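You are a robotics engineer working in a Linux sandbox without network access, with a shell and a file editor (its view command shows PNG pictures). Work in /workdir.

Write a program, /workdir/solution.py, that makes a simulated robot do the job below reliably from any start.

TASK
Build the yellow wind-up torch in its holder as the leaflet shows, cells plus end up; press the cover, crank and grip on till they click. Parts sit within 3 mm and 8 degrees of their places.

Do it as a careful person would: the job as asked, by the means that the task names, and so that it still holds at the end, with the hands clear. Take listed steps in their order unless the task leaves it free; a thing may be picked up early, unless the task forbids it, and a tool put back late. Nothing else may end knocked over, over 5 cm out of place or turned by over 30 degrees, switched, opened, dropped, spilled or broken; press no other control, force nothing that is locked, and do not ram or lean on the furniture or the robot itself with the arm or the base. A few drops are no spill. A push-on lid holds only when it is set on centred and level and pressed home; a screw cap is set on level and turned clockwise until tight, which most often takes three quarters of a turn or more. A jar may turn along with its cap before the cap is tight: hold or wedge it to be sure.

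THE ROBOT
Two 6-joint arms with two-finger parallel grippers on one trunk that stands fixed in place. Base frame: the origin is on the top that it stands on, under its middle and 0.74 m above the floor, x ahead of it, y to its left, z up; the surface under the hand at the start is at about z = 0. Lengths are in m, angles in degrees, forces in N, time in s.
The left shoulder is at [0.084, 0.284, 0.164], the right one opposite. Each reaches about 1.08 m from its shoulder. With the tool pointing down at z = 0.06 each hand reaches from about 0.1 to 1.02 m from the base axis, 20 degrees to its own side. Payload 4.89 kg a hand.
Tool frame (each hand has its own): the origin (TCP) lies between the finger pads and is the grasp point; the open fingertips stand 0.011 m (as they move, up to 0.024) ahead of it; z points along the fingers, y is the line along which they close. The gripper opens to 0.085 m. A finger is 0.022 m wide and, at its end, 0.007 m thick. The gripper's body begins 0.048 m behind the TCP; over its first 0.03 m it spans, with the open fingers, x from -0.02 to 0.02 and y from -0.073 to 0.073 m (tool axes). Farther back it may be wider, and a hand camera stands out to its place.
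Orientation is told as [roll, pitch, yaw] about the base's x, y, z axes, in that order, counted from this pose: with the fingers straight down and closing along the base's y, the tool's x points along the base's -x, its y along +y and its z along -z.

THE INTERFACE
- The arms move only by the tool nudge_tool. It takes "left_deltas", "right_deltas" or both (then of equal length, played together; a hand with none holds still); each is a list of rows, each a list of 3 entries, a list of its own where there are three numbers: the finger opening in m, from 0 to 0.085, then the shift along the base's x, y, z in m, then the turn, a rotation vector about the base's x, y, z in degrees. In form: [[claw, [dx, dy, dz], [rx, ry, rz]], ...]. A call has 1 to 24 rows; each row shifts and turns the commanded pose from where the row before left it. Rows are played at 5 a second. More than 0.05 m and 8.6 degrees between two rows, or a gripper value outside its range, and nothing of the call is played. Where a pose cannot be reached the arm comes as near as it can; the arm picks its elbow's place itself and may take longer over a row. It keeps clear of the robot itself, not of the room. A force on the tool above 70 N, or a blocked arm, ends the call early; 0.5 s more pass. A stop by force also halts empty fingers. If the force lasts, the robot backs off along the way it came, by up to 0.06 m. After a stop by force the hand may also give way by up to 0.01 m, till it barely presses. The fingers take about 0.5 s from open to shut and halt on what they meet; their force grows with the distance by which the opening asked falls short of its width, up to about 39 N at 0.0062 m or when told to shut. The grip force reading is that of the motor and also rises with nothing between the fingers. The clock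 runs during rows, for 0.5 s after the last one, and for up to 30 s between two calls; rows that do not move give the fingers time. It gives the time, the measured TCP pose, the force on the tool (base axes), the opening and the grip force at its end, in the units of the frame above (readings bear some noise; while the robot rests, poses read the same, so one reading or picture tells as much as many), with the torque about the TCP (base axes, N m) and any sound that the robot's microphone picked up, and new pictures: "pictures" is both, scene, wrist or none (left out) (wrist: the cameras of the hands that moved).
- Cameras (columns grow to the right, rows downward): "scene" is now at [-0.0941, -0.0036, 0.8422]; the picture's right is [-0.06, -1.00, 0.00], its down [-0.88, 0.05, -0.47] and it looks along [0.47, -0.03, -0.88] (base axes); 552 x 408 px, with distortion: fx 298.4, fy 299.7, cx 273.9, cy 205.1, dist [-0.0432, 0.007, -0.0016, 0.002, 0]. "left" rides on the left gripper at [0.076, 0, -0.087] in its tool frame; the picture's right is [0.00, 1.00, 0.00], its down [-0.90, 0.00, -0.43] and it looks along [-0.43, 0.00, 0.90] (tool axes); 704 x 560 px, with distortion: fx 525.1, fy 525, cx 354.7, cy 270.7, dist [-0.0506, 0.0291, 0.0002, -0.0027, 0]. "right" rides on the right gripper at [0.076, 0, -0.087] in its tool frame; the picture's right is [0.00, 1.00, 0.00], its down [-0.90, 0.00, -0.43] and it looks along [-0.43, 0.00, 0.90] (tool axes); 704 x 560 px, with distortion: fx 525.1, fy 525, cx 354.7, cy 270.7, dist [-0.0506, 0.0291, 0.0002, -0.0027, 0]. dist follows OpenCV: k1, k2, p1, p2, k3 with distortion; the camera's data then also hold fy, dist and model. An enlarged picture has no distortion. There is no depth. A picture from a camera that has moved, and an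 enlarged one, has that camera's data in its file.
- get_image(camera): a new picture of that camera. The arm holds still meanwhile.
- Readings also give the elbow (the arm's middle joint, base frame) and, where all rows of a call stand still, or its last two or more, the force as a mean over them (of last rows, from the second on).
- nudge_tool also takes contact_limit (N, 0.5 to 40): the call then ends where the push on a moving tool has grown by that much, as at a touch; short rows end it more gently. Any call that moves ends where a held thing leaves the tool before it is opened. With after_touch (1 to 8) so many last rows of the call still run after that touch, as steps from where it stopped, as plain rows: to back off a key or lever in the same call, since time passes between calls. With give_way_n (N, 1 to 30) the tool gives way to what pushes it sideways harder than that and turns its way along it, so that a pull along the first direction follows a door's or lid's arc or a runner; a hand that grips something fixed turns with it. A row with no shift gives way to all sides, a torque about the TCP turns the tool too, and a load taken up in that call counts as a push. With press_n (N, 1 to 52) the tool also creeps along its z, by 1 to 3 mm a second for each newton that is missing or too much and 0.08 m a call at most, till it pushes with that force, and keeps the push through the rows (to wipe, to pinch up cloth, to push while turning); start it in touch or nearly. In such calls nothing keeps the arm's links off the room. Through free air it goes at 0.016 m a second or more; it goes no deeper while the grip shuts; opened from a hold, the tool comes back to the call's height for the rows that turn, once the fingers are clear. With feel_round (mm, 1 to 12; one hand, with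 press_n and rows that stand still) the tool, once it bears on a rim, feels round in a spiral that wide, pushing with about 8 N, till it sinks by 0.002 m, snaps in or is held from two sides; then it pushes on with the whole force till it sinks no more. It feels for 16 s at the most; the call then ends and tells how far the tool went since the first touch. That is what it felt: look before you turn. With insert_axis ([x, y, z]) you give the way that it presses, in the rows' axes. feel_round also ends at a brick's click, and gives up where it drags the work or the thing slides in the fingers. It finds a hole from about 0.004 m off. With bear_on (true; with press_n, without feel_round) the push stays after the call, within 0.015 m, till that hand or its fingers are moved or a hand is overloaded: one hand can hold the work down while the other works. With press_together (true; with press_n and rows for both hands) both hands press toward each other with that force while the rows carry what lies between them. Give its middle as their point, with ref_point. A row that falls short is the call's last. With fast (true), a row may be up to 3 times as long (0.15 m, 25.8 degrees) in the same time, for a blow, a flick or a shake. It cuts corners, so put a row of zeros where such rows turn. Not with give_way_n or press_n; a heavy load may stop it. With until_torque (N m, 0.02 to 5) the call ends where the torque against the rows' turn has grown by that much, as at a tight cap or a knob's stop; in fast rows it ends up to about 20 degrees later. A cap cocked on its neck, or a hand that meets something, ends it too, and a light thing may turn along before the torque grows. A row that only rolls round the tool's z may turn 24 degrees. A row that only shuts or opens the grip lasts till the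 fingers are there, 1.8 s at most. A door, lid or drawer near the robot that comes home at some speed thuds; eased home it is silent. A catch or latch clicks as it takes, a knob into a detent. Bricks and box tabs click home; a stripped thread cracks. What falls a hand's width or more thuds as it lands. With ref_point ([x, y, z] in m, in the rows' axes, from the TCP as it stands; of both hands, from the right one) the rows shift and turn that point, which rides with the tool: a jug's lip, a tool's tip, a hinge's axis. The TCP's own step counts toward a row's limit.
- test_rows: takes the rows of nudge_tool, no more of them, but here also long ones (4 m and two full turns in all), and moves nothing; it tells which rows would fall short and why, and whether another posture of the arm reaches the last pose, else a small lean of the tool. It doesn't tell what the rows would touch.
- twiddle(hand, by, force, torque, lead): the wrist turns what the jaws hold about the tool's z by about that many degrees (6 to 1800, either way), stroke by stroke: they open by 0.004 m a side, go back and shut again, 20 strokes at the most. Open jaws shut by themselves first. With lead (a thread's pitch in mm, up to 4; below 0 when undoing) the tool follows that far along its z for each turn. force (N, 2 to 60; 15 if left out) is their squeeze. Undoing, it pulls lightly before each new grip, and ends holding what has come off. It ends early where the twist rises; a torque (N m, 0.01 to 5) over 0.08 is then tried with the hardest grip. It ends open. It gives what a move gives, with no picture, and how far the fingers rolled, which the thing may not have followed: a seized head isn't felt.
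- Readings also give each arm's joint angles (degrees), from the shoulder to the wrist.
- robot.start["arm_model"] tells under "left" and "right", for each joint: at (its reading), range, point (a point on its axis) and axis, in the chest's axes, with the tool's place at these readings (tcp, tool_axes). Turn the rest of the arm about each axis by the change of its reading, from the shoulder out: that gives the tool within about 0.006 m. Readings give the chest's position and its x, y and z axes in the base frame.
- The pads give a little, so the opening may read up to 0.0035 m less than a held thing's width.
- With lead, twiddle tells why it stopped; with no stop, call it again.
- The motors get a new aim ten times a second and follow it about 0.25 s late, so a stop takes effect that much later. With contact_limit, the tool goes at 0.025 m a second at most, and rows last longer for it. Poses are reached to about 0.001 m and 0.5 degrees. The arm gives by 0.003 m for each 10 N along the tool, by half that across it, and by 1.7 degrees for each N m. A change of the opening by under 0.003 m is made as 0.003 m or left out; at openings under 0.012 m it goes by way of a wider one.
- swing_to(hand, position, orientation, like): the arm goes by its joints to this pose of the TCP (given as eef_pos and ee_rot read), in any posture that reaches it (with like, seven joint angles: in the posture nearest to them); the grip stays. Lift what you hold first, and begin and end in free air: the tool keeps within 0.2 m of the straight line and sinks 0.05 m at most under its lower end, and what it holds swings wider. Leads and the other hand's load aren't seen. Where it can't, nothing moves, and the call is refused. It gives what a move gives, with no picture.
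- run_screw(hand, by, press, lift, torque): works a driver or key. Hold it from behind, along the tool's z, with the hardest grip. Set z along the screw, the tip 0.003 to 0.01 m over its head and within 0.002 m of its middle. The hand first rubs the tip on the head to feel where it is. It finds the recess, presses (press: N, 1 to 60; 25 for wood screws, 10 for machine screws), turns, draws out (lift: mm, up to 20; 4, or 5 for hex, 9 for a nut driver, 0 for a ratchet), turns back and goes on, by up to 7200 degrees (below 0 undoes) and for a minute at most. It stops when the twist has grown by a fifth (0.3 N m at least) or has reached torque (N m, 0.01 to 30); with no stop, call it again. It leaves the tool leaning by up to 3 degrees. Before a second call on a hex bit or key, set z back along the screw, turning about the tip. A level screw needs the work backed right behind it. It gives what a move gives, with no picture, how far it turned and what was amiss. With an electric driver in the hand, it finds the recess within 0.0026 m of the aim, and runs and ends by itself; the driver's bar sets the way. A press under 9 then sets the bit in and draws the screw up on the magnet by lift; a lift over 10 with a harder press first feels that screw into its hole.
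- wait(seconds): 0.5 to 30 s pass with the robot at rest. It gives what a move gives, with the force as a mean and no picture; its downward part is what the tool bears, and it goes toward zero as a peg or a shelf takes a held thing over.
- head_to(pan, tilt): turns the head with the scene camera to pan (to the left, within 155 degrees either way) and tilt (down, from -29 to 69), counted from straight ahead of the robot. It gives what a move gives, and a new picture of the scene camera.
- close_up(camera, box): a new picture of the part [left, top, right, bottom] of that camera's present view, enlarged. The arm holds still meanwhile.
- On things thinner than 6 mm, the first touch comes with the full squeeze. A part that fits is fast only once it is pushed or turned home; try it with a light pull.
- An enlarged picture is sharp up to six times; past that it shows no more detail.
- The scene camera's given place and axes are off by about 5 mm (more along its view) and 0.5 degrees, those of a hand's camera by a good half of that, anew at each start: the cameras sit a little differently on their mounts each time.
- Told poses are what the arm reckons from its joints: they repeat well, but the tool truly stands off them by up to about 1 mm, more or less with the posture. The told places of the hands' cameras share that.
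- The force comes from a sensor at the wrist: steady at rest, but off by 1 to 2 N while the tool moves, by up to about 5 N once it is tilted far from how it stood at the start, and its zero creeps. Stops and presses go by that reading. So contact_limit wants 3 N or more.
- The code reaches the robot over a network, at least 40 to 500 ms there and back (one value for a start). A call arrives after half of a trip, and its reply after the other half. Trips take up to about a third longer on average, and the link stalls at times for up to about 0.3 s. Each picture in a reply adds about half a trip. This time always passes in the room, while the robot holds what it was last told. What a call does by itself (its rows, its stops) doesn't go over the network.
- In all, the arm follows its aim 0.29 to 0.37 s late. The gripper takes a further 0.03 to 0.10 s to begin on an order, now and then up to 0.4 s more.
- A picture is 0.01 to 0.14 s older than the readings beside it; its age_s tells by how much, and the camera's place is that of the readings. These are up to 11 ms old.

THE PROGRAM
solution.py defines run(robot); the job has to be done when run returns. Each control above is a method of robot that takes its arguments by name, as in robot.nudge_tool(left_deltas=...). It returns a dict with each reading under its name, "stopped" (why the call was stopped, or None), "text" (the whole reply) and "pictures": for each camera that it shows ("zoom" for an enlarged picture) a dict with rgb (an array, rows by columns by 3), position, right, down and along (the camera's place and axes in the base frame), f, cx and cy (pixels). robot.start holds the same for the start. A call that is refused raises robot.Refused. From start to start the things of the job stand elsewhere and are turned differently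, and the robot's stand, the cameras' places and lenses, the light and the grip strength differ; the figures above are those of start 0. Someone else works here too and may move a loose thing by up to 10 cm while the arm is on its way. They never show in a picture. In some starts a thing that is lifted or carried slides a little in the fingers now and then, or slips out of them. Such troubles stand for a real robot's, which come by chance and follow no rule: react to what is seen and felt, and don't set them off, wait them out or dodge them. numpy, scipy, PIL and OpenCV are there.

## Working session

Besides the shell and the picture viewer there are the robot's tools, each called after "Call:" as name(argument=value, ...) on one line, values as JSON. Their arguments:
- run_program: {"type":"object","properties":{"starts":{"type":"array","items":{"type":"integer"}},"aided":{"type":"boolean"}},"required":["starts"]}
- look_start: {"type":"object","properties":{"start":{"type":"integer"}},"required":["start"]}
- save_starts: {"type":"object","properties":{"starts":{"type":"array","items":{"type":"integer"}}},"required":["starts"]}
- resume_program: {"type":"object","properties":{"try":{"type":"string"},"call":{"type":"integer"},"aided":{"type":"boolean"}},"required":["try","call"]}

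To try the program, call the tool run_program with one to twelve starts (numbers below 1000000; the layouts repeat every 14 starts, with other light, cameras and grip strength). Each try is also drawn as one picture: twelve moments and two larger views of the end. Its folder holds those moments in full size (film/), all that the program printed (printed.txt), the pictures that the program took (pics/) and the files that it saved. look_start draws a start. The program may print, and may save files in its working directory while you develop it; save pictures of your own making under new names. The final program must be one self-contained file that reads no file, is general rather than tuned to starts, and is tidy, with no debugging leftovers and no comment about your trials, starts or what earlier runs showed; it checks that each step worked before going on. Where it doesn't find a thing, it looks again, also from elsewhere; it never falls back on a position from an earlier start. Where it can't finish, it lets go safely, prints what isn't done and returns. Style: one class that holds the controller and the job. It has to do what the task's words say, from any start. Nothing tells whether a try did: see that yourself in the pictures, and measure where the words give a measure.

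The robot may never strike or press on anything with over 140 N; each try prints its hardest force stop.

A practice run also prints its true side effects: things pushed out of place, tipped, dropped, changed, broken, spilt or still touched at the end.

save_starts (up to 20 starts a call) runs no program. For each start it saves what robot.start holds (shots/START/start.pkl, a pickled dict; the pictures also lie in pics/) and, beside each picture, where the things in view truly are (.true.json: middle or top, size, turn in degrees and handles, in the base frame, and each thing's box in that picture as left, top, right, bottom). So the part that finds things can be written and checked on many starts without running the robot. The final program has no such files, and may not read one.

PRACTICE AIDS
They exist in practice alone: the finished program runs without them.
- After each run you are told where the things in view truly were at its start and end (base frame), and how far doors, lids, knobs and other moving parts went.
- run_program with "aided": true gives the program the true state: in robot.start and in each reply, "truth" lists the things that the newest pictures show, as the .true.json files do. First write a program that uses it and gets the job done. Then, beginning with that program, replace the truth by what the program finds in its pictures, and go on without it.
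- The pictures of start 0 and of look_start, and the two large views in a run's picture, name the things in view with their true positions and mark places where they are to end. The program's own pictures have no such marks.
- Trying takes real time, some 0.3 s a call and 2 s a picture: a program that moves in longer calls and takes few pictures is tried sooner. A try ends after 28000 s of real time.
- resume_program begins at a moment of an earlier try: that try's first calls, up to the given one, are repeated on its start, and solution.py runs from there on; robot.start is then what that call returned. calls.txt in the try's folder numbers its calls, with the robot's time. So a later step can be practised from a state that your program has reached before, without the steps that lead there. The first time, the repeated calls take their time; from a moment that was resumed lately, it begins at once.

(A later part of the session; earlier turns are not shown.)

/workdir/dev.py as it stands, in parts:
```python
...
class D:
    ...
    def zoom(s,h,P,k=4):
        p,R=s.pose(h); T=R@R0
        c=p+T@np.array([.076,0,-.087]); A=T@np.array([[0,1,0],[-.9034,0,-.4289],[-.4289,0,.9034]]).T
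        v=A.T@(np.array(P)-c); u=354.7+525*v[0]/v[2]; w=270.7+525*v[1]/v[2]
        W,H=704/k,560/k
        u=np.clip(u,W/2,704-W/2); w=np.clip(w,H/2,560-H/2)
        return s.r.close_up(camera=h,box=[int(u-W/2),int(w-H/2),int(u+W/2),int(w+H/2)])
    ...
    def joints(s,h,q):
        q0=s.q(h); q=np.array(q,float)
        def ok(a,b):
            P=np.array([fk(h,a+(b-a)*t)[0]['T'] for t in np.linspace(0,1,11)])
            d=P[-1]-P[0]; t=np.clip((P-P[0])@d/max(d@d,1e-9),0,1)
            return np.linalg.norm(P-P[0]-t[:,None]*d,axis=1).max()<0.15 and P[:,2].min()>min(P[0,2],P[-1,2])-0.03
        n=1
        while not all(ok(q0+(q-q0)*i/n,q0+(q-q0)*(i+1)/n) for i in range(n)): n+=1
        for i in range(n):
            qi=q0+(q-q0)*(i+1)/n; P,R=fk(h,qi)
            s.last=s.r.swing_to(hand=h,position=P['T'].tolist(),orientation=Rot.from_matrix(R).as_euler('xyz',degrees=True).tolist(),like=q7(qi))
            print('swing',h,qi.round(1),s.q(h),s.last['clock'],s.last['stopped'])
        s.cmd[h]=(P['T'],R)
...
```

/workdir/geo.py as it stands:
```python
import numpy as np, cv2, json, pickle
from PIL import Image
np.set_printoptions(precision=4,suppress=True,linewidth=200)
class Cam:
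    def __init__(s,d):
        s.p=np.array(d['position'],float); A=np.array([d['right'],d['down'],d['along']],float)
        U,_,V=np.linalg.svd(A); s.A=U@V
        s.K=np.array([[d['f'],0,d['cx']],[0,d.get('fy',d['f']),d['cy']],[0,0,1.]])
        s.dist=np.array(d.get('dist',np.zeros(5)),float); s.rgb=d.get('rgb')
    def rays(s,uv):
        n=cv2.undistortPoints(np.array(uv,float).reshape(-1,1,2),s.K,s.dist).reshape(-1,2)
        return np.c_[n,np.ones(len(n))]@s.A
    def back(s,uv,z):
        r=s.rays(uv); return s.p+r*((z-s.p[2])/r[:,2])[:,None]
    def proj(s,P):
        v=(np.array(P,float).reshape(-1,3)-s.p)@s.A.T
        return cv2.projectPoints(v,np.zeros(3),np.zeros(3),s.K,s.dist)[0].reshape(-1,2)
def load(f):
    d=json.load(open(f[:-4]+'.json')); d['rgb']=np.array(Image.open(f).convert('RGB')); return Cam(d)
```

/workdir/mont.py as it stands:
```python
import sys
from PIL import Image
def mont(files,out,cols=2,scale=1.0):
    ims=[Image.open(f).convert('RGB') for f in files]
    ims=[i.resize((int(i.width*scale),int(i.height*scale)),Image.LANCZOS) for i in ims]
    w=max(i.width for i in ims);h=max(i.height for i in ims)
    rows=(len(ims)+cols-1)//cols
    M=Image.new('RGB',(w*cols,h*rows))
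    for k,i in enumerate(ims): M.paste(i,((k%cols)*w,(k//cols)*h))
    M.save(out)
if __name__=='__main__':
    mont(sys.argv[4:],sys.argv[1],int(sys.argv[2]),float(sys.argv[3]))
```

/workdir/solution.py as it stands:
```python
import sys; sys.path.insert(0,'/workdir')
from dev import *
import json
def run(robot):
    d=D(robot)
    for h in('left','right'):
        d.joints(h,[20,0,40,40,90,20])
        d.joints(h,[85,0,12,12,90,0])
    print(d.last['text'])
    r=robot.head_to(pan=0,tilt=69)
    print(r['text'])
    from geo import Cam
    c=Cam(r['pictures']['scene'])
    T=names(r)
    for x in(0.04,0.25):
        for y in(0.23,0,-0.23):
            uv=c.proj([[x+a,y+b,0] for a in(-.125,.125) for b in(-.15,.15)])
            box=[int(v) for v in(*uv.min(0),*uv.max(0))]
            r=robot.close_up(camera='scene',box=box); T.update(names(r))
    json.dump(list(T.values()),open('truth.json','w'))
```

Call:
run_program(starts=[0], aided=true)

```text
start 0: the program ran to its end; ended at 10 s after 11 calls; force stops 0; side effects: none; picture: runs/004_start0/film.png
truly, at the start (base frame, m): bottom case middle [0.267, 0.268, 0.016], turned -87.0 degrees; short cell middle [0.087, 0.081, 0.009], turned -103.0 degrees; short cell middle [0.242, 0.131, 0.009], turned -32.0 degrees; short cell middle [0.208, 0.23, 0.009], turned 35.0 degrees; dynamo middle [0.151, 0.136, 0.01], turned -91.0 degrees; white gear middle [0.198, 0.127, 0.006], turned -83.0 degrees; blue gear middle [0.053, 0.172, 0.006], turned -63.0 degrees; switch board middle [0.004, -0.151, 0.018], turned -74.0 degrees; triple reflector middle [0.197, -0.217, 0.013], turned -111.0 degrees; flat lens middle [0.015, -0.189, 0.018], turned -74.0 degrees; top cover middle [0.267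, -0.309, 0.014], turned -87.0 degrees; crank grip middle [0.069, -0.202, 0.008], turned -87.0 degrees; gear carton middle [0.53, 0.44, 0.065], turned -87.0 degrees; leaflet middle [0.427, 0.084, 0.133], turned -88.0 degrees; dynamo carton middle [0.54, -0.41, 0.05], turned -94.0 degrees
truly, at the end (base frame, m): bottom case middle [0.267, 0.268, 0.016], turned -87.0 degrees; short cell middle [0.087, 0.081, 0.009], turned -103.0 degrees; short cell middle [0.242, 0.131, 0.009], turned -32.0 degrees; short cell middle [0.208, 0.23, 0.009], turned 35.0 degrees; dynamo middle [0.151, 0.136, 0.01], turned -91.0 degrees; white gear middle [0.198, 0.127, 0.006], turned -83.0 degrees; blue gear middle [0.053, 0.172, 0.006], turned -63.0 degrees; red gear middle [0.157, 0.295, 0.013], turned -104.0 degrees; switch board middle [0.004, -0.151, 0.018], turned -74.0 degrees; push button middle [0.132, -0.159, 0.009], turned -124.0 degrees; triple reflector middle [0.197, -0.217, 0.013], turned -111.0 degrees; flat lens middle [0.015, -0.189, 0.018], turned -74.0 degrees; top cover middle [0.267, -0.309, 0.014], turned -87.0 degrees; crank arm middle [0.075, -0.316, 0.008], turned -15.0 degrees; crank grip middle [0.069, -0.202, 0.008], turned -87.0 degrees
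swing left [20.  0. 40. 40. 90. 20.] [20.1 -0.2 40.3 40.3 90.1 20.2] 2.0 None
swing left [85.  0. 12. 12. 90.  0.] [85.4 -0.5 12.8 12.6 90.2  0.4] 4.1 None
swing right [20.  0. 40. 40. 90. 20.] [20.  -0.3 40.2 40.3 89.9 20. ] 6.1 None
swing right [85.  0. 12. 12. 90.  0.] [85.1  0.  12.  12.  90.2  0.3] 8.2 None
clock: 8.2
left_eef_pos: [-0.058, 0.2276, 0.7299]
left_ee_rot: [0.1, -0.1, -84.9]
left_contact_force: [0.1, -0.5, -0.2]
left_ft_torque: [0.08, -0.01, 0.01]
left_gripper_width: 0.085
left_grasp_force: 0.1
left_joint angles: [85.2, -0.4, 0.0, 12.7, 12.5, 90.1, 0.3]
left_elbow: [0.053, 0.4221, 0.5891]
right_eef_pos: [-0.0571, -0.2277, 0.7302]
right_ee_rot: [-0.2, 0.0, 84.8]
right_contact_force: [0.7, 0.0, 0.0]
right_ft_torque: [-0.01, 0.13, 0.03]
right_gripper_width: 0.085
right_grasp_force: 0.0
right_joint angles: [85.1, 0.0, 0.0, 12.0, 12.0, 90.2, 0.3]
right_elbow: [0.053, -0.4191, 0.589]
chest position: [0.0, -0.0001, 0.164]
chest axes: [[1.0, 0.0, 0.0], [0.0, 1.0, 0.0], [0.0, 0.0, 1.0]]
head pan, tilt: [-3.1, 62.0]
clock: 9.4
left_eef_pos: [-0.0579, 0.2277, 0.7299]
left_ee_rot: [0.1, -0.1, -84.9]
left_contact_force: [0.4, -0.2, 0.2]
left_ft_torque: [0.03, 0.04, 0.01]
left_gripper_width: 0.085
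left_grasp_force: 0.1
left_joint angles: [85.2, -0.4, 0.0, 12.7, 12.5, 90.1, 0.3]
left_elbow: [0.053, 0.4221, 0.5891]
right_eef_pos: [-0.057, -0.2274, 0.73]
right_ee_rot: [-0.1, 0.1, 84.8]
right_contact_force: [0.8, 0.2, -0.1]
right_ft_torque: [-0.04, 0.15, 0.03]
right_gripper_width: 0.085
right_grasp_force: 0.1
right_joint angles: [84.9, 0.1, 0.0, 11.9, 11.9, 90.1, 0.1]
right_elbow: [0.053, -0.4191, 0.589]
chest position: [0.0, 0.0, 0.164]
chest axes: [[1.0, 0.0, 0.0], [0.0, 1.0, 0.0], [0.0, 0.0, 1.0]]
head pan, tilt: [0.0, 68.6]
```

```bash
cd /workdir; sed -i "s/^            print('swing'/            if s.last['stopped']: print('swing'/" dev.py; sed -i "/print(/d" solution.py; P=runs/004_start0/pics; python3 mont.py tmp/a.png 3 1 $P/*zoom.png $P/005_scene.png; ls runs/004_start0
```

```text
calls.txt
film
film.png
pics
printed.txt
solution.py
truth.jsonTraceback (most recent call last):
  File "/workdir/mont.py", line 12, in <module>
    mont(sys.argv[4:],sys.argv[1],int(sys.argv[2]),float(sys.argv[3]))
    ~~~~^^^^^^^^^^^^^^^^^^^^^^^^^^^^^^^^^^^^^^^^^^^^^^^^^^^^^^^^^^^^^^
  File "/workdir/mont.py", line 4, in mont
    ims=[Image.open(f).convert('RGB') for f in files]
         ~~~~~~~~~~^^^
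    fp = builtins.open(filename, "rb")
FileNotFoundError: [Errno 2] No such file or directory: 'runs/004_start0/pics/005_scene.png'
```

View /workdir/tmp/a.png

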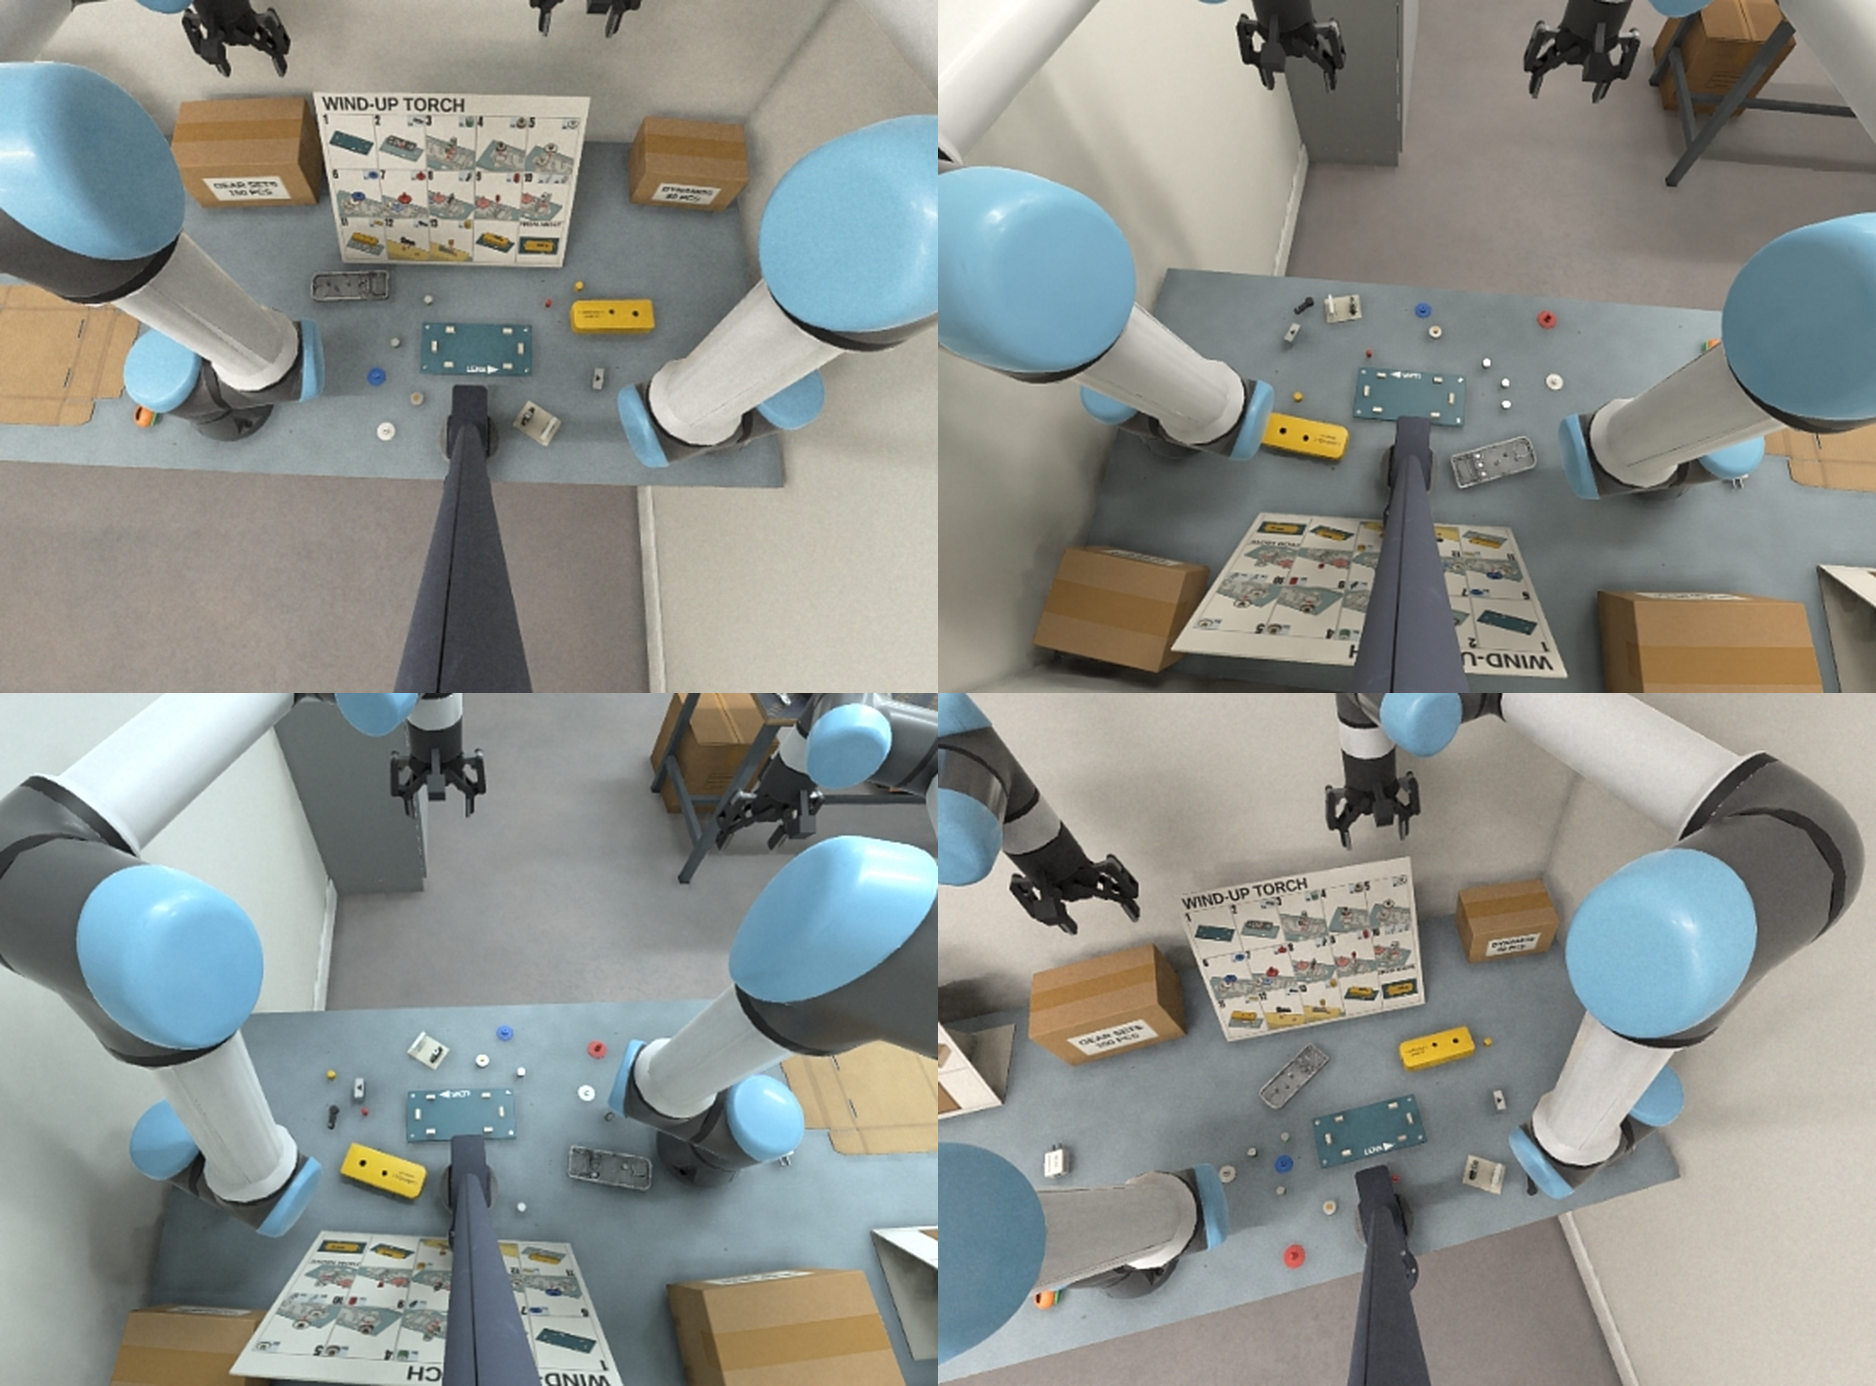

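Call:
run_program(starts=[1,2,3,4,5,6,7,8,9,10,11,12], aided=true)

```text
start 1: the program ran to its end; ended at 13 s after 11 calls; force stops 0; side effects: none; picture: runs/005_start1/film.png
truly, at the start (base frame, m): bottom case middle [0.281, 0.231, 0.016], turned -86.0 degrees; short cell middle [0.255, 0.081, 0.009], turned -89.0 degrees; short cell middle [0.169, 0.136, 0.009], turned -5.0 degrees; dynamo middle [0.07, 0.092, 0.01], turned -114.0 degrees; white gear middle [0.012, 0.142, 0.006], turned -120.0 degrees; blue gear middle [0.108, 0.167, 0.006], turned -85.0 degrees; switch board middle [0.045, -0.101, 0.018], turned -122.0 degrees; triple reflector middle [0.11, -0.221, 0.013], turned -100.0 degrees; flat lens middle [0.023, -0.135, 0.018], turned -122.0 degrees; top cover middle [0.231, -0.256, 0.014], turned -88.0 degrees; crank grip middle [0.292, -0.199, 0.008], turned -95.0 degrees; gear carton middle [0.53, 0.44, 0.065], turned -87.0 degrees; leaflet middle [0.428, 0.041, 0.133], turned -90.0 degrees; dynamo carton middle [0.54, -0.41, 0.05], turned -94.0 degrees
truly, at the end (base frame, m): bottom case middle [0.281, 0.231, 0.016], turned -86.0 degrees; short cell middle [0.255, 0.081, 0.009], turned -89.0 degrees; short cell middle [0.169, 0.136, 0.009], turned -5.0 degrees; short cell middle [0.156, 0.279, 0.009], turned 26.0 degrees; dynamo middle [0.07, 0.092, 0.01], turned -114.0 degrees; white gear middle [0.012, 0.142, 0.006], turned -120.0 degrees; blue gear middle [0.108, 0.167, 0.006], turned -85.0 degrees; red gear middle [0.107, 0.285, 0.013], turned -91.0 degrees; switch board middle [0.045, -0.101, 0.018], turned -122.0 degrees; push button middle [0.256, -0.141, 0.009], turned -79.0 degrees; triple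 reflector middle [0.11, -0.221, 0.013], turned -100.0 degrees; flat lens middle [0.023, -0.135, 0.018], turned -122.0 degrees; top cover middle [0.231, -0.256, 0.014], turned -88.0 degrees; crank arm middle [0.098, -0.312, 0.008], turned -52.0 degrees; crank grip middle [0.292, -0.199, 0.008], turned -95.0 degrees

start 2: the program ran to its end; ended at 11 s after 11 calls; force stops 0; side effects: none; picture: runs/005_start2/film.png
truly, at the start (base frame, m): bottom case middle [0.258, 0.267, 0.016], turned -82.0 degrees; short cell middle [0.193, 0.216, 0.009], turned -40.0 degrees; short cell middle [0.18, 0.164, 0.009], turned -23.0 degrees; dynamo middle [0.109, 0.158, 0.01], turned -98.0 degrees; white gear middle [0.083, 0.228, 0.006], turned -72.0 degrees; blue gear middle [0.024, 0.133, 0.006], turned -103.0 degrees; switch board middle [0.043, -0.153, 0.018], turned -118.0 degrees; triple reflector middle [0.156, -0.23, 0.013], turned -83.0 degrees; flat lens middle [0.024, -0.188, 0.018], turned -118.0 degrees; top cover middle [0.252, -0.281, 0.014], turned -114.0 degrees; crank grip middle [0.096, -0.229, 0.008], turned -99.0 degrees; leaflet middle [0.44, -0.059, 0.133], turned -95.0 degrees; gear carton middle [0.53, 0.44, 0.065], turned -87.0 degrees; dynamo carton middle [0.54, -0.41, 0.05], turned -94.0 degrees
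truly, at the end (base frame, m): bottom case middle [0.258, 0.267, 0.016], turned -82.0 degrees; short cell middle [0.277, 0.137, 0.009], turned -55.0 degrees; short cell middle [0.193, 0.216, 0.009], turned -40.0 degrees; short cell middle [0.18, 0.164, 0.009], turned -23.0 degrees; dynamo middle [0.109, 0.158, 0.01], turned -98.0 degrees; white gear middle [0.083, 0.228, 0.006], turned -72.0 degrees; blue gear middle [0.024, 0.133, 0.006], turned -103.0 degrees; red gear middle [0.136, 0.288, 0.013], turned -76.0 degrees; switch board middle [0.043, -0.153, 0.018], turned -118.0 degrees; push button middle [0.105, -0.177, 0.009], turned -77.0 degrees; triple reflector middle [0.156, -0.23, 0.013], turned -83.0 degrees; flat lens middle [0.024, -0.188, 0.018], turned -118.0 degrees; top cover middle [0.252, -0.281, 0.014], turned -114.0 degrees; crank arm middle [0.077, -0.298, 0.008], turned -6.0 degrees; crank grip middle [0.096, -0.229, 0.008], turned -99.0 degrees

start 3: the program ran to its end; ended at 14 s after 11 calls; force stops 0; side effects: none; picture: runs/005_start3/film.png
truly, at the start (base frame, m): bottom case middle [0.26, 0.19, 0.016], turned -92.0 degrees; dynamo middle [0.122, 0.164, 0.01], turned -79.0 degrees; white gear middle [0.184, 0.193, 0.006], turned -60.0 degrees; blue gear middle [0.024, 0.161, 0.006], turned -100.0 degrees; switch board middle [0.007, -0.143, 0.018], turned -76.0 degrees; triple reflector middle [0.061, -0.088, 0.013], turned -119.0 degrees; flat lens middle [0.017, -0.182, 0.018], turned -76.0 degrees; top cover middle [0.255, -0.257, 0.014], turned -116.0 degrees; crank arm middle [-0.014, -0.247, 0.008], turned -24.0 degrees; gear carton middle [0.53, 0.44, 0.065], turned -87.0 degrees; leaflet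 middle [0.477, -0.001, 0.133], turned -80.0 degrees; dynamo carton middle [0.54, -0.41, 0.05], turned -94.0 degrees; adapter middle [0.253, 0.566, 0.011], turned 4.0 degrees
truly, at the end (base frame, m): bottom case middle [0.26, 0.19, 0.016], turned -92.0 degrees; short cell middle [0.317, 0.054, 0.009], turned -92.0 degrees; short cell middle [0.097, 0.109, 0.009], turned -22.0 degrees; short cell middle [0.32, 0.254, 0.009], turned 5.0 degrees; dynamo middle [0.122, 0.164, 0.01], turned -79.0 degrees; white gear middle [0.184, 0.193, 0.006], turned -60.0 degrees; blue gear middle [0.024, 0.161, 0.006], turned -100.0 degrees; red gear middle [0.145, 0.297, 0.013], turned -106.0 degrees; switch board middle [0.007, -0.143, 0.018], turned -76.0 degrees; push button middle [0.251, -0.071, 0.009], turned -86.0 degrees; triple reflector middle [0.061, -0.088, 0.013], turned -119.0 degrees; flat lens middle [0.017, -0.182, 0.018], turned -76.0 degrees; top cover middle [0.255, -0.257, 0.014], turned -116.0 degrees; crank arm middle [-0.014, -0.247, 0.008], turned -24.0 degrees; crank grip middle [0.158, -0.185, 0.008], turned -127.0 degrees

start 4: the program ran to its end; ended at 10 s after 11 calls; force stops 0; side effects: none; picture: runs/005_start4/film.png
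truly, at the start (base frame, m): bottom case middle [0.031, -0.145, 0.016], turned 110.0 degrees; short cell middle [0.173, -0.162, 0.009], turned 53.0 degrees; short cell middle [0.133, -0.164, 0.009], turned 138.0 degrees; short cell middle [0.209, -0.127, 0.009], turned -157.0 degrees; dynamo middle [0.265, -0.029, 0.01], turned 98.0 degrees; white gear middle [0.187, -0.256, 0.006], turned 68.0 degrees; blue gear middle [0.312, -0.001, 0.006], turned 83.0 degrees; red gear middle [0.314, -0.246, 0.013], turned 76.0 degrees; switch board middle [0.306, 0.137, 0.018], turned 104.0 degrees; triple reflector middle [0.233, 0.241, 0.013], turned 71.0 degrees; flat lens middle [0.296, 0.176, 0.018], turned 104.0 degrees; top cover middle [0.043, 0.186, 0.014], turned 84.0 degrees; crank arm middle [0.3, 0.234, 0.008], turned 135.0 degrees; crank grip middle [0.114, 0.213, 0.008], turned 108.0 degrees; slotted rest middle [0.301, 0.157, 0.005], turned 104.0 degrees
truly, at the end (base frame, m): bottom case middle [0.031, -0.145, 0.016], turned 110.0 degrees; short cell middle [0.173, -0.162, 0.009], turned 53.0 degrees; short cell middle [0.133, -0.164, 0.009], turned 138.0 degrees; short cell middle [0.209, -0.127, 0.009], turned -157.0 degrees; dynamo middle [0.265, -0.029, 0.01], turned 98.0 degrees; white gear middle [0.187, -0.256, 0.006], turned 68.0 degrees; blue gear middle [0.312, -0.001, 0.006], turned 83.0 degrees; red gear middle [0.314, -0.246, 0.013], turned 76.0 degrees; switch board middle [0.306, 0.137, 0.018], turned 104.0 degrees; push button middle [0.21, 0.094, 0.009], turned 68.0 degrees; triple reflector middle [0.233, 0.241, 0.013], turned 71.0 degrees; flat lens middle [0.296, 0.176, 0.018], turned 104.0 degrees; top cover middle [0.043, 0.186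, 0.014], turned 84.0 degrees; crank arm middle [0.3, 0.234, 0.008], turned 135.0 degrees; crank grip middle [0.114, 0.213, 0.008], turned 108.0 degrees

start 5: the program ran to its end; ended at 15 s after 11 calls; force stops 0; side effects: none; picture: runs/005_start5/film.png
truly, at the start (base frame, m): bottom case middle [0.26, 0.199, 0.016], turned -99.0 degrees; dynamo middle [0.024, 0.078, 0.01], turned -107.0 degrees; white gear middle [0.072, 0.139, 0.006], turned -65.0 degrees; blue gear middle [0.172, 0.203, 0.006], turned -95.0 degrees; red gear middle [0.015, 0.242, 0.013], turned -58.0 degrees; switch board middle [0.03, -0.084, 0.018], turned -98.0 degrees; triple reflector middle [0.037, -0.191, 0.013], turned -77.0 degrees; flat lens middle [0.025, -0.124, 0.018], turned -98.0 degrees; top cover middle [0.283, -0.169, 0.014], turned -91.0 degrees; crank arm middle [0.17, -0.206, 0.008], turned -22.0 degrees; crank grip middle [0.158, -0.302, 0.008], turned -82.0 degrees; gear carton middle [0.53, 0.44, 0.065], turned -87.0 degrees; leaflet middle [0.443, -0.054, 0.133], turned -87.0 degrees; dynamo carton middle [0.54, -0.41, 0.05], turned -94.0 degrees
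truly, at the end (base frame, m): bottom case middle [0.26, 0.199, 0.016], turned -99.0 degrees; short cell middle [0.305, 0.064, 0.009], turned -64.0 degrees; short cell middle [0.161, 0.246, 0.009], turned -29.0 degrees; short cell middle [0.152, 0.145, 0.009], turned 40.0 degrees; dynamo middle [0.024, 0.078, 0.01], turned -107.0 degrees; white gear middle [0.072, 0.139, 0.006], turned -65.0 degrees; blue gear middle [0.172, 0.203, 0.006], turned -95.0 degrees; red gear middle [0.015, 0.242, 0.013], turned -58.0 degrees; switch board middle [0.03, -0.084, 0.018], turned -98.0 degrees; push button middle [0.223, -0.153, 0.009], turned -105.0 degrees; triple reflector middle [0.037, -0.191, 0.013], turned -77.0 degrees; flat lens middle [0.025, -0.124, 0.018], turned -98.0 degrees; top cover middle [0.283, -0.169, 0.014], turned -91.0 degrees; crank arm middle [0.17, -0.206, 0.008], turned -22.0 degrees; crank grip middle [0.158, -0.302, 0.008], turned -82.0 degrees

start 6: the program ran to its end; ended at 14 s after 11 calls; force stops 0; side effects: none; picture: runs/005_start6/film.png
truly, at the start (base frame, m): bottom case middle [0.273, 0.268, 0.016], turned -99.0 degrees; dynamo middle [0.254, 0.139, 0.01], turned -56.0 degrees; white gear middle [0.023, 0.111, 0.006], turned -52.0 degrees; blue gear middle [0.098, 0.135, 0.006], turned -101.0 degrees; switch board middle [-0.014, -0.147, 0.018], turned -91.0 degrees; triple reflector middle [0.193, -0.217, 0.013], turned -104.0 degrees; flat lens middle [-0.014, -0.187, 0.018], turned -91.0 degrees; top cover middle [0.276, -0.2, 0.014], turned -94.0 degrees; leaflet middle [0.464, -0.052, 0.133], turned -98.0 degrees; gear carton middle [0.53, 0.44, 0.065], turned -87.0 degrees; dynamo carton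 middle [0.54, -0.41, 0.05], turned -94.0 degrees
truly, at the end (base frame, m): bottom case middle [0.273, 0.268, 0.016], turned -99.0 degrees; short cell middle [0.261, 0.027, 0.009], turned -92.0 degrees; short cell middle [0.175, 0.144, 0.009], turned -36.0 degrees; short cell middle [0.302, 0.136, 0.009], turned -19.0 degrees; dynamo middle [0.254, 0.139, 0.01], turned -56.0 degrees; white gear middle [0.023, 0.111, 0.006], turned -52.0 degrees; blue gear middle [0.098, 0.135, 0.006], turned -101.0 degrees; red gear middle [0.087, 0.275, 0.013], turned -73.0 degrees; switch board middle [-0.014, -0.147, 0.018], turned -91.0 degrees; push button middle [0.263, -0.026, 0.009], turned -56.0 degrees; triple reflector middle [0.193, -0.217, 0.013], turned -104.0 degrees; flat lens middle [-0.014, -0.187, 0.018], turned -91.0 degrees; top cover middle [0.276, -0.2, 0.014], turned -94.0 degrees; crank arm middle [0.022, -0.288, 0.008], turned -20.0 degrees; crank grip middle [0.214, -0.305, 0.008], turned -84.0 degrees

start 7: the program ran to its end; ended at 13 s after 11 calls; force stops 0; side effects: none; picture: runs/005_start7/film.png
truly, at the start (base frame, m): bottom case middle [0.028, -0.251, 0.016], turned 78.0 degrees; short cell middle [-0.033, -0.088, 0.009], turned 117.0 degrees; short cell middle [0.212, -0.107, 0.009], turned 125.0 degrees; short cell middle [0.12, -0.265, 0.009], turned -166.0 degrees; dynamo middle [0.24, -0.035, 0.01], turned 78.0 degrees; white gear middle [0.169, -0.23, 0.006], turned 120.0 degrees; blue gear middle [0.301, -0.083, 0.006], turned 120.0 degrees; red gear middle [0.258, -0.264, 0.013], turned 109.0 degrees; switch board middle [0.254, 0.055, 0.018], turned 55.0 degrees; triple reflector middle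 [0.186, 0.199, 0.013], turned 90.0 degrees; flat lens middle [0.277, 0.088, 0.018], turned 55.0 degrees; top cover middle [0.034, 0.147, 0.014], turned 70.0 degrees; crank arm middle [0.137, 0.25, 0.008], turned 172.0 degrees; crank grip middle [0.219, 0.258, 0.008], turned 107.0 degrees; slotted rest middle [0.266, 0.071, 0.005], turned 55.0 degrees
truly, at the end (base frame, m): bottom case middle [0.028, -0.251, 0.016], turned 78.0 degrees; short cell middle [-0.033, -0.088, 0.009], turned 117.0 degrees; short cell middle [0.212, -0.107, 0.009], turned 125.0 degrees; short cell middle [0.12, -0.265, 0.009], turned -166.0 degrees; dynamo middle [0.24, -0.035, 0.01], turned 78.0 degrees; white gear middle [0.169, -0.23, 0.006], turned 120.0 degrees; blue gear middle [0.301, -0.083, 0.006], turned 120.0 degrees; red gear middle [0.258, -0.264, 0.013], turned 109.0 degrees; switch board middle [0.254, 0.055, 0.018], turned 55.0 degrees; push button middle [0.144, 0.189, 0.009], turned 78.0 degrees; triple reflector middle [0.186, 0.199, 0.013], turned 90.0 degrees; flat lens middle [0.277, 0.088, 0.018], turned 55.0 degrees; top cover middle [0.034, 0.147, 0.014], turned 70.0 degrees; crank arm middle [0.137, 0.25, 0.008], turned 172.0 degrees; crank grip middle [0.219, 0.258, 0.008], turned 107.0 degrees

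start 8: the program ran to its end; ended at 11 s after 11 calls; force stops 0; side effects: none; picture: runs/005_start8/film.png
truly, at the start (base frame, m): bottom case middle [0.293, 0.26, 0.016], turned -123.0 degrees; dynamo middle [0.233, 0.145, 0.01], turned -102.0 degrees; white gear middle [-0.004, 0.203, 0.006], turned -101.0 degrees; blue gear middle [0.116, 0.146, 0.006], turned -59.0 degrees; switch board middle [0.007, -0.094, 0.018], turned -109.0 degrees; triple reflector middle [0.261, -0.089, 0.013], turned -82.0 degrees; flat lens middle [-0.006, -0.132, 0.018], turned -109.0 degrees; top cover middle [0.302, -0.205, 0.014], turned -70.0 degrees; gear carton middle [0.53, 0.44, 0.065], turned -87.0 degrees; leaflet middle [0.483, -0.071, 0.133], turned -91.0 degrees; dynamo carton middle [0.54, -0.41, 0.05], turned -94.0 degrees
truly, at the end (base frame, m): bottom case middle [0.293, 0.26, 0.016], turned -123.0 degrees; short cell middle [0.251, 0.063, 0.009], turned -103.0 degrees; short cell middle [0.172, 0.226, 0.009], turned 24.0 degrees; dynamo middle [0.233, 0.145, 0.01], turned -102.0 degrees; white gear middle [-0.004, 0.203, 0.006], turned -101.0 degrees; blue gear middle [0.116, 0.146, 0.006], turned -59.0 degrees; red gear middle [0.157, 0.288, 0.013], turned -57.0 degrees; switch board middle [0.007, -0.094, 0.018], turned -109.0 degrees; push button middle [0.226, -0.152, 0.009], turned -69.0 degrees; triple reflector middle [0.261, -0.089, 0.013], turned -82.0 degrees; flat lens middle [-0.006, -0.132, 0.018], turned -109.0 degrees; top cover middle [0.302, -0.205, 0.014], turned -70.0 degrees; crank arm middle [0.116, -0.308, 0.008], turned 1.0 degrees; crank grip middle [0.108, -0.21, 0.008], turned -93.0 degrees

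start 9: the program ran to its end; ended at 10 s after 11 calls; force stops 0; side effects: none; picture: runs/005_start9/film.png
truly, at the start (base frame, m): bottom case middle [0.299, 0.208, 0.016], turned -93.0 degrees; short cell middle [0.323, 0.026, 0.009], turned -104.0 degrees; short cell middle [0.167, 0.173, 0.009], turned -51.0 degrees; short cell middle [0.157, 0.259, 0.009], turned 11.0 degrees; dynamo middle [0.241, 0.1, 0.01], turned -50.0 degrees; white gear middle [0.226, 0.221, 0.006], turned -95.0 degrees; blue gear middle [0.049, 0.077, 0.006], turned -69.0 degrees; red gear middle [0.02, 0.245, 0.013], turned -92.0 degrees; switch board middle [0.013, -0.11, 0.018], turned -88.0 degrees; triple reflector middle [0.174, -0.167, 0.013], turned -91.0 degrees; flat lens middle [0.014, -0.15, 0.018], turned -88.0 degrees; top cover middle [0.24, -0.285, 0.014], turned -85.0 degrees; crank arm middle [0.103, -0.192, 0.008], turned 7.0 degrees; crank grip middle [0.049, -0.248, 0.008], turned -99.0 degrees; leaflet middle [0.474, 0.011, 0.133], turned -97.0 degrees; gear carton middle [0.53, 0.44, 0.065], turned -87.0 degrees
truly, at the end (base frame, m): bottom case middle [0.299, 0.208, 0.016], turned -93.0 degrees; short cell middle [0.323, 0.026, 0.009], turned -104.0 degrees; short cell middle [0.167, 0.173, 0.009], turned -51.0 degrees; short cell middle [0.157, 0.259, 0.009], turned 11.0 degrees; dynamo middle [0.241, 0.1, 0.01], turned -50.0 degrees; white gear middle [0.226, 0.221, 0.006], turned -95.0 degrees; blue gear middle [0.049, 0.077, 0.006], turned -69.0 degrees; red gear middle [0.02, 0.245, 0.013], turned -92.0 degrees; switch board middle [0.013, -0.11, 0.018], turned -88.0 degrees; push button middle [0.226, -0.133,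 0.009], turned -80.0 degrees; triple reflector middle [0.174, -0.167, 0.013], turned -91.0 degrees; flat lens middle [0.014, -0.15, 0.018], turned -88.0 degrees; top cover middle [0.24, -0.285, 0.014], turned -85.0 degrees; crank arm middle [0.103, -0.192, 0.008], turned 7.0 degrees; crank grip middle [0.049, -0.248, 0.008], turned -99.0 degrees

start 10: the program ran to its end; ended at 12 s after 11 calls; force stops 0; side effects: none; picture: runs/005_start10/film.png
truly, at the start (base frame, m): bottom case middle [0.308, 0.109, 0.016], turned -55.0 degrees; short cell middle [0.19, 0.142, 0.009], turned -53.0 degrees; short cell middle [0.176, 0.206, 0.009], turned -54.0 degrees; short cell middle [0.096, 0.164, 0.009], turned 3.0 degrees; dynamo middle [0.047, 0.086, 0.01], turned -73.0 degrees; white gear middle [0.151, 0.258, 0.006], turned -89.0 degrees; blue gear middle [0.143, 0.155, 0.006], turned -74.0 degrees; red gear middle [-0.015, 0.16, 0.013], turned -74.0 degrees; switch board middle [0.044, -0.175, 0.018], turned -122.0 degrees; triple reflector middle [0.152, -0.26, 0.013], turned -94.0 degrees; flat lens middle [0.023, -0.209, 0.018], turned -122.0 degrees; top cover middle [0.291, -0.179, 0.014], turned -89.0 degrees; crank arm middle [-0.002, -0.268, 0.008], turned -17.0 degrees; leaflet middle [0.509, 0.019, 0.133], turned -92.0 degrees; gear carton middle [0.53, 0.44, 0.065], turned -87.0 degrees; dynamo carton middle [0.54, -0.41, 0.05], turned -94.0 degrees
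truly, at the end (base frame, m): bottom case middle [0.308, 0.109, 0.016], turned -55.0 degrees; short cell middle [0.19, 0.142, 0.009], turned -53.0 degrees; short cell middle [0.176, 0.206, 0.009], turned -54.0 degrees; short cell middle [0.096, 0.164, 0.009], turned 3.0 degrees; dynamo middle [0.047, 0.086, 0.01], turned -73.0 degrees; white gear middle [0.151, 0.258, 0.006], turned -89.0 degrees; blue gear middle [0.143, 0.155, 0.006], turned -74.0 degrees; red gear middle [-0.015, 0.16, 0.013], turned -74.0 degrees; switch board middle [0.044, -0.175, 0.018], turned -122.0 degrees; push button middle [0.066, -0.037, 0.009], turned -89.0 degrees; triple reflector middle [0.152, -0.26, 0.013], turned -94.0 degrees; flat lens middle [0.023, -0.209, 0.018], turned -122.0 degrees; top cover middle [0.291, -0.179, 0.014], turned -89.0 degrees; crank arm middle [-0.002, -0.268, 0.008], turned -17.0 degrees; crank grip middle [0.281, -0.285, 0.008], turned -70.0 degrees

start 11: the program ran to its end; ended at 12 s after 11 calls; force stops 0; side effects: none; picture: runs/005_start11/film.png
truly, at the start (base frame, m): bottom case middle [0.277, 0.244, 0.016], turned -76.0 degrees; short cell middle [0.219, 0.118, 0.009], turned -106.0 degrees; short cell middle [0.183, 0.164, 0.009], turned -67.0 degrees; dynamo middle [0.121, 0.139, 0.01], turned -100.0 degrees; white gear middle [0.05, 0.244, 0.006], turned -95.0 degrees; blue gear middle [0.061, 0.139, 0.006], turned -96.0 degrees; red gear middle [-0.002, 0.231, 0.013], turned -91.0 degrees; switch board middle [0.026, -0.108, 0.018], turned -96.0 degrees; triple reflector middle [0.154, -0.22, 0.013], turned -115.0 degrees; flat lens middle [0.022, -0.148, 0.018], turned -96.0 degrees; top cover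 middle [0.298, -0.195, 0.014], turned -91.0 degrees; crank grip middle [0.162, -0.323, 0.008], turned -91.0 degrees; leaflet middle [0.447, -0.002, 0.133], turned -92.0 degrees; gear carton middle [0.53, 0.44, 0.065], turned -87.0 degrees; dynamo carton middle [0.54, -0.41, 0.05], turned -94.0 degrees; adapter middle [0.253, 0.566, 0.011], turned 4.0 degrees
truly, at the end (base frame, m): bottom case middle [0.277, 0.244, 0.016], turned -76.0 degrees; short cell middle [0.219, 0.118, 0.009], turned -106.0 degrees; short cell middle [0.183, 0.164, 0.009], turned -67.0 degrees; short cell middle [0.12, 0.267, 0.009], turned 19.0 degrees; dynamo middle [0.121, 0.139, 0.01], turned -100.0 degrees; white gear middle [0.05, 0.244, 0.006], turned -95.0 degrees; blue gear middle [0.061, 0.139, 0.006], turned -96.0 degrees; red gear middle [-0.002, 0.231, 0.013], turned -91.0 degrees; switch board middle [0.026, -0.108, 0.018], turned -96.0 degrees; push button middle [0.222, -0.204, 0.009], turned -65.0 degrees; triple reflector middle [0.154, -0.22, 0.013], turned -115.0 degrees; flat lens middle [0.022, -0.148, 0.018], turned -96.0 degrees; top cover middle [0.298, -0.195, 0.014], turned -91.0 degrees; crank arm middle [0.093, -0.316, 0.008], turned -17.0 degrees; crank grip middle [0.162, -0.323, 0.008], turned -91.0 degrees

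start 12: the program ran to its end; ended at 13 s after 11 calls; force stops 0; side effects: none; picture: runs/005_start12/film.png
truly, at the start (base frame, m): bottom case middle [0.279, 0.145, 0.016], turned -87.0 degrees; dynamo middle [0.067, 0.062, 0.01], turned -123.0 degrees; white gear middle [0.178, 0.189, 0.006], turned -108.0 degrees; blue gear middle [0.0, 0.142, 0.006], turned -73.0 degrees; red gear middle [0.011, 0.268, 0.013], turned -74.0 degrees; switch board middle [0.052, -0.153, 0.018], turned -90.0 degrees; triple reflector middle [0.223, -0.173, 0.013], turned -75.0 degrees; flat lens middle [0.052, -0.193, 0.018], turned -90.0 degrees; top cover middle [0.239, -0.306, 0.014], turned -88.0 degrees; leaflet middle [0.465, -0.028, 0.133], turned -101.0 degrees; gear carton middle [0.53, 0.44, 0.065], turned -87.0 degrees; dynamo carton middle [0.54, -0.41, 0.05], turned -94.0 degrees
truly, at the end (base frame, m): bottom case middle [0.279, 0.145, 0.016], turned -87.0 degrees; short cell middle [0.195, 0.136, 0.009], turned -79.0 degrees; short cell middle [0.102, 0.159, 0.009], turned -68.0 degrees; short cell middle [0.134, 0.289, 0.009], turned 21.0 degrees; dynamo middle [0.067, 0.062, 0.01], turned -123.0 degrees; white gear middle [0.178, 0.189, 0.006], turned -108.0 degrees; blue gear middle [0.0, 0.142, 0.006], turned -73.0 degrees; red gear middle [0.011, 0.268, 0.013], turned -74.0 degrees; switch board middle [0.052, -0.153, 0.018], turned -90.0 degrees; push button middle [0.185, -0.214, 0.009], turned -60.0 degrees; triple reflector middle [0.223, -0.173, 0.013], turned -75.0 degrees; flat lens middle [0.052, -0.193, 0.018], turned -90.0 degrees; top cover middle [0.239, -0.306, 0.014], turned -88.0 degrees; crank arm middle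 [0.086, -0.267, 0.008], turned -32.0 degrees; crank grip middle [0.135, -0.273, 0.008], turned -121.0 degrees
```

Call:
run_program(starts=[13], aided=true)

```text
start 13: the program ran to its end; ended at 10 s after 11 calls; force stops 0; side effects: none; picture: runs/006_start13/film.png
truly, at the start (base frame, m): bottom case middle [0.323, 0.246, 0.016], turned -92.0 degrees; dynamo middle [0.12, 0.167, 0.01], turned -93.0 degrees; white gear middle [0.246, 0.213, 0.006], turned -82.0 degrees; blue gear middle [0.073, 0.125, 0.006], turned -96.0 degrees; red gear middle [-0.003, 0.218, 0.013], turned -115.0 degrees; switch board middle [-0.003, -0.08, 0.018], turned -92.0 degrees; triple reflector middle [0.052, -0.169, 0.013], turned -86.0 degrees; flat lens middle [-0.005, -0.12, 0.018], turned -92.0 degrees; top cover middle [0.296, -0.249, 0.014], turned -131.0 degrees; crank arm middle [0.08, -0.229, 0.008], turned -40.0 degrees; gear carton middle [0.53, 0.44, 0.065], turned -87.0 degrees; leaflet middle [0.491, -0.044, 0.133], turned -93.0 degrees; dynamo carton middle [0.54, -0.41, 0.05], turned -94.0 degrees
truly, at the end (base frame, m): bottom case middle [0.323, 0.246, 0.016], turned -92.0 degrees; short cell middle [0.082, 0.079, 0.009], turned -100.0 degrees; short cell middle [0.309, 0.134, 0.009], turned -18.0 degrees; short cell middle [0.185, 0.214, 0.009], turned -15.0 degrees; dynamo middle [0.12, 0.167, 0.01], turned -93.0 degrees; white gear middle [0.246, 0.213, 0.006], turned -82.0 degrees; blue gear middle [0.073, 0.125, 0.006], turned -96.0 degrees; red gear middle [-0.003, 0.218, 0.013], turned -115.0 degrees; switch board middle [-0.003, -0.08, 0.018], turned -92.0 degrees; push button middle [0.061, -0.057, 0.009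], turned -95.0 degrees; triple reflector middle [0.052, -0.169, 0.013], turned -86.0 degrees; flat lens middle [-0.005, -0.12, 0.018], turned -92.0 degrees; top cover middle [0.296, -0.249, 0.014], turned -131.0 degrees; crank arm middle [0.08, -0.229, 0.008], turned -40.0 degrees; crank grip middle [0.135, -0.311, 0.008], turned -65.0 degrees
```

```bash
cd /workdir; ls runs; ls runs/004_start0/pics | grep png
```

```text
002_start0
003_start0
004_start0
005_start1
005_start10
005_start11
005_start12
005_start2
005_start3
005_start4
005_start5
005_start6
005_start7
005_start8
005_start9
006_start13
000_left.png
000_right.png
000_scene.png
006_scene.png
007_zoom.png
008_zoom.png
009_zoom.png
010_zoom.png
011_zoom.png
012_zoom.png
```

```bash
cd /workdir
python3 - <<'EOF'
from geo import *
import glob
ims=[]
for s in (0,4,7,8,10,13):
    d=glob.glob(f'runs/00[456]_start{s}')[0]
    xs=np.arange(0.40,-0.10,-0.0008); ys=np.arange(0.38,-0.38,-0.0008)
    X,Y=np.meshgrid(xs,ys,indexing='ij'); P=np.c_[X.ravel(),Y.ravel(),np.zeros(X.size)]
    out=np.zeros(X.shape+(3,),np.uint8)
    for f in [d+'/pics/006_scene.png']+sorted(glob.glob(d+'/pics/*zoom.png')):
        c=load(f); uv=c.proj(P).astype(np.float32).reshape(X.shape+(2,))
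        m=(uv[...,0]>0)&(uv[...,1]>0)&(uv[...,0]<c.rgb.shape[1]-1)&(uv[...,1]<c.rgb.shape[0]-1)
        out[m]=cv2.remap(c.rgb,uv[...,0],uv[...,1],cv2.INTER_LINEAR)[m]
    ims.append(out)
Image.fromarray(np.vstack([np.hstack(ims[i:i+2]) for i in(0,2,4)])).save('tmp/a.png')
EOF
```

```text
(no output)
```

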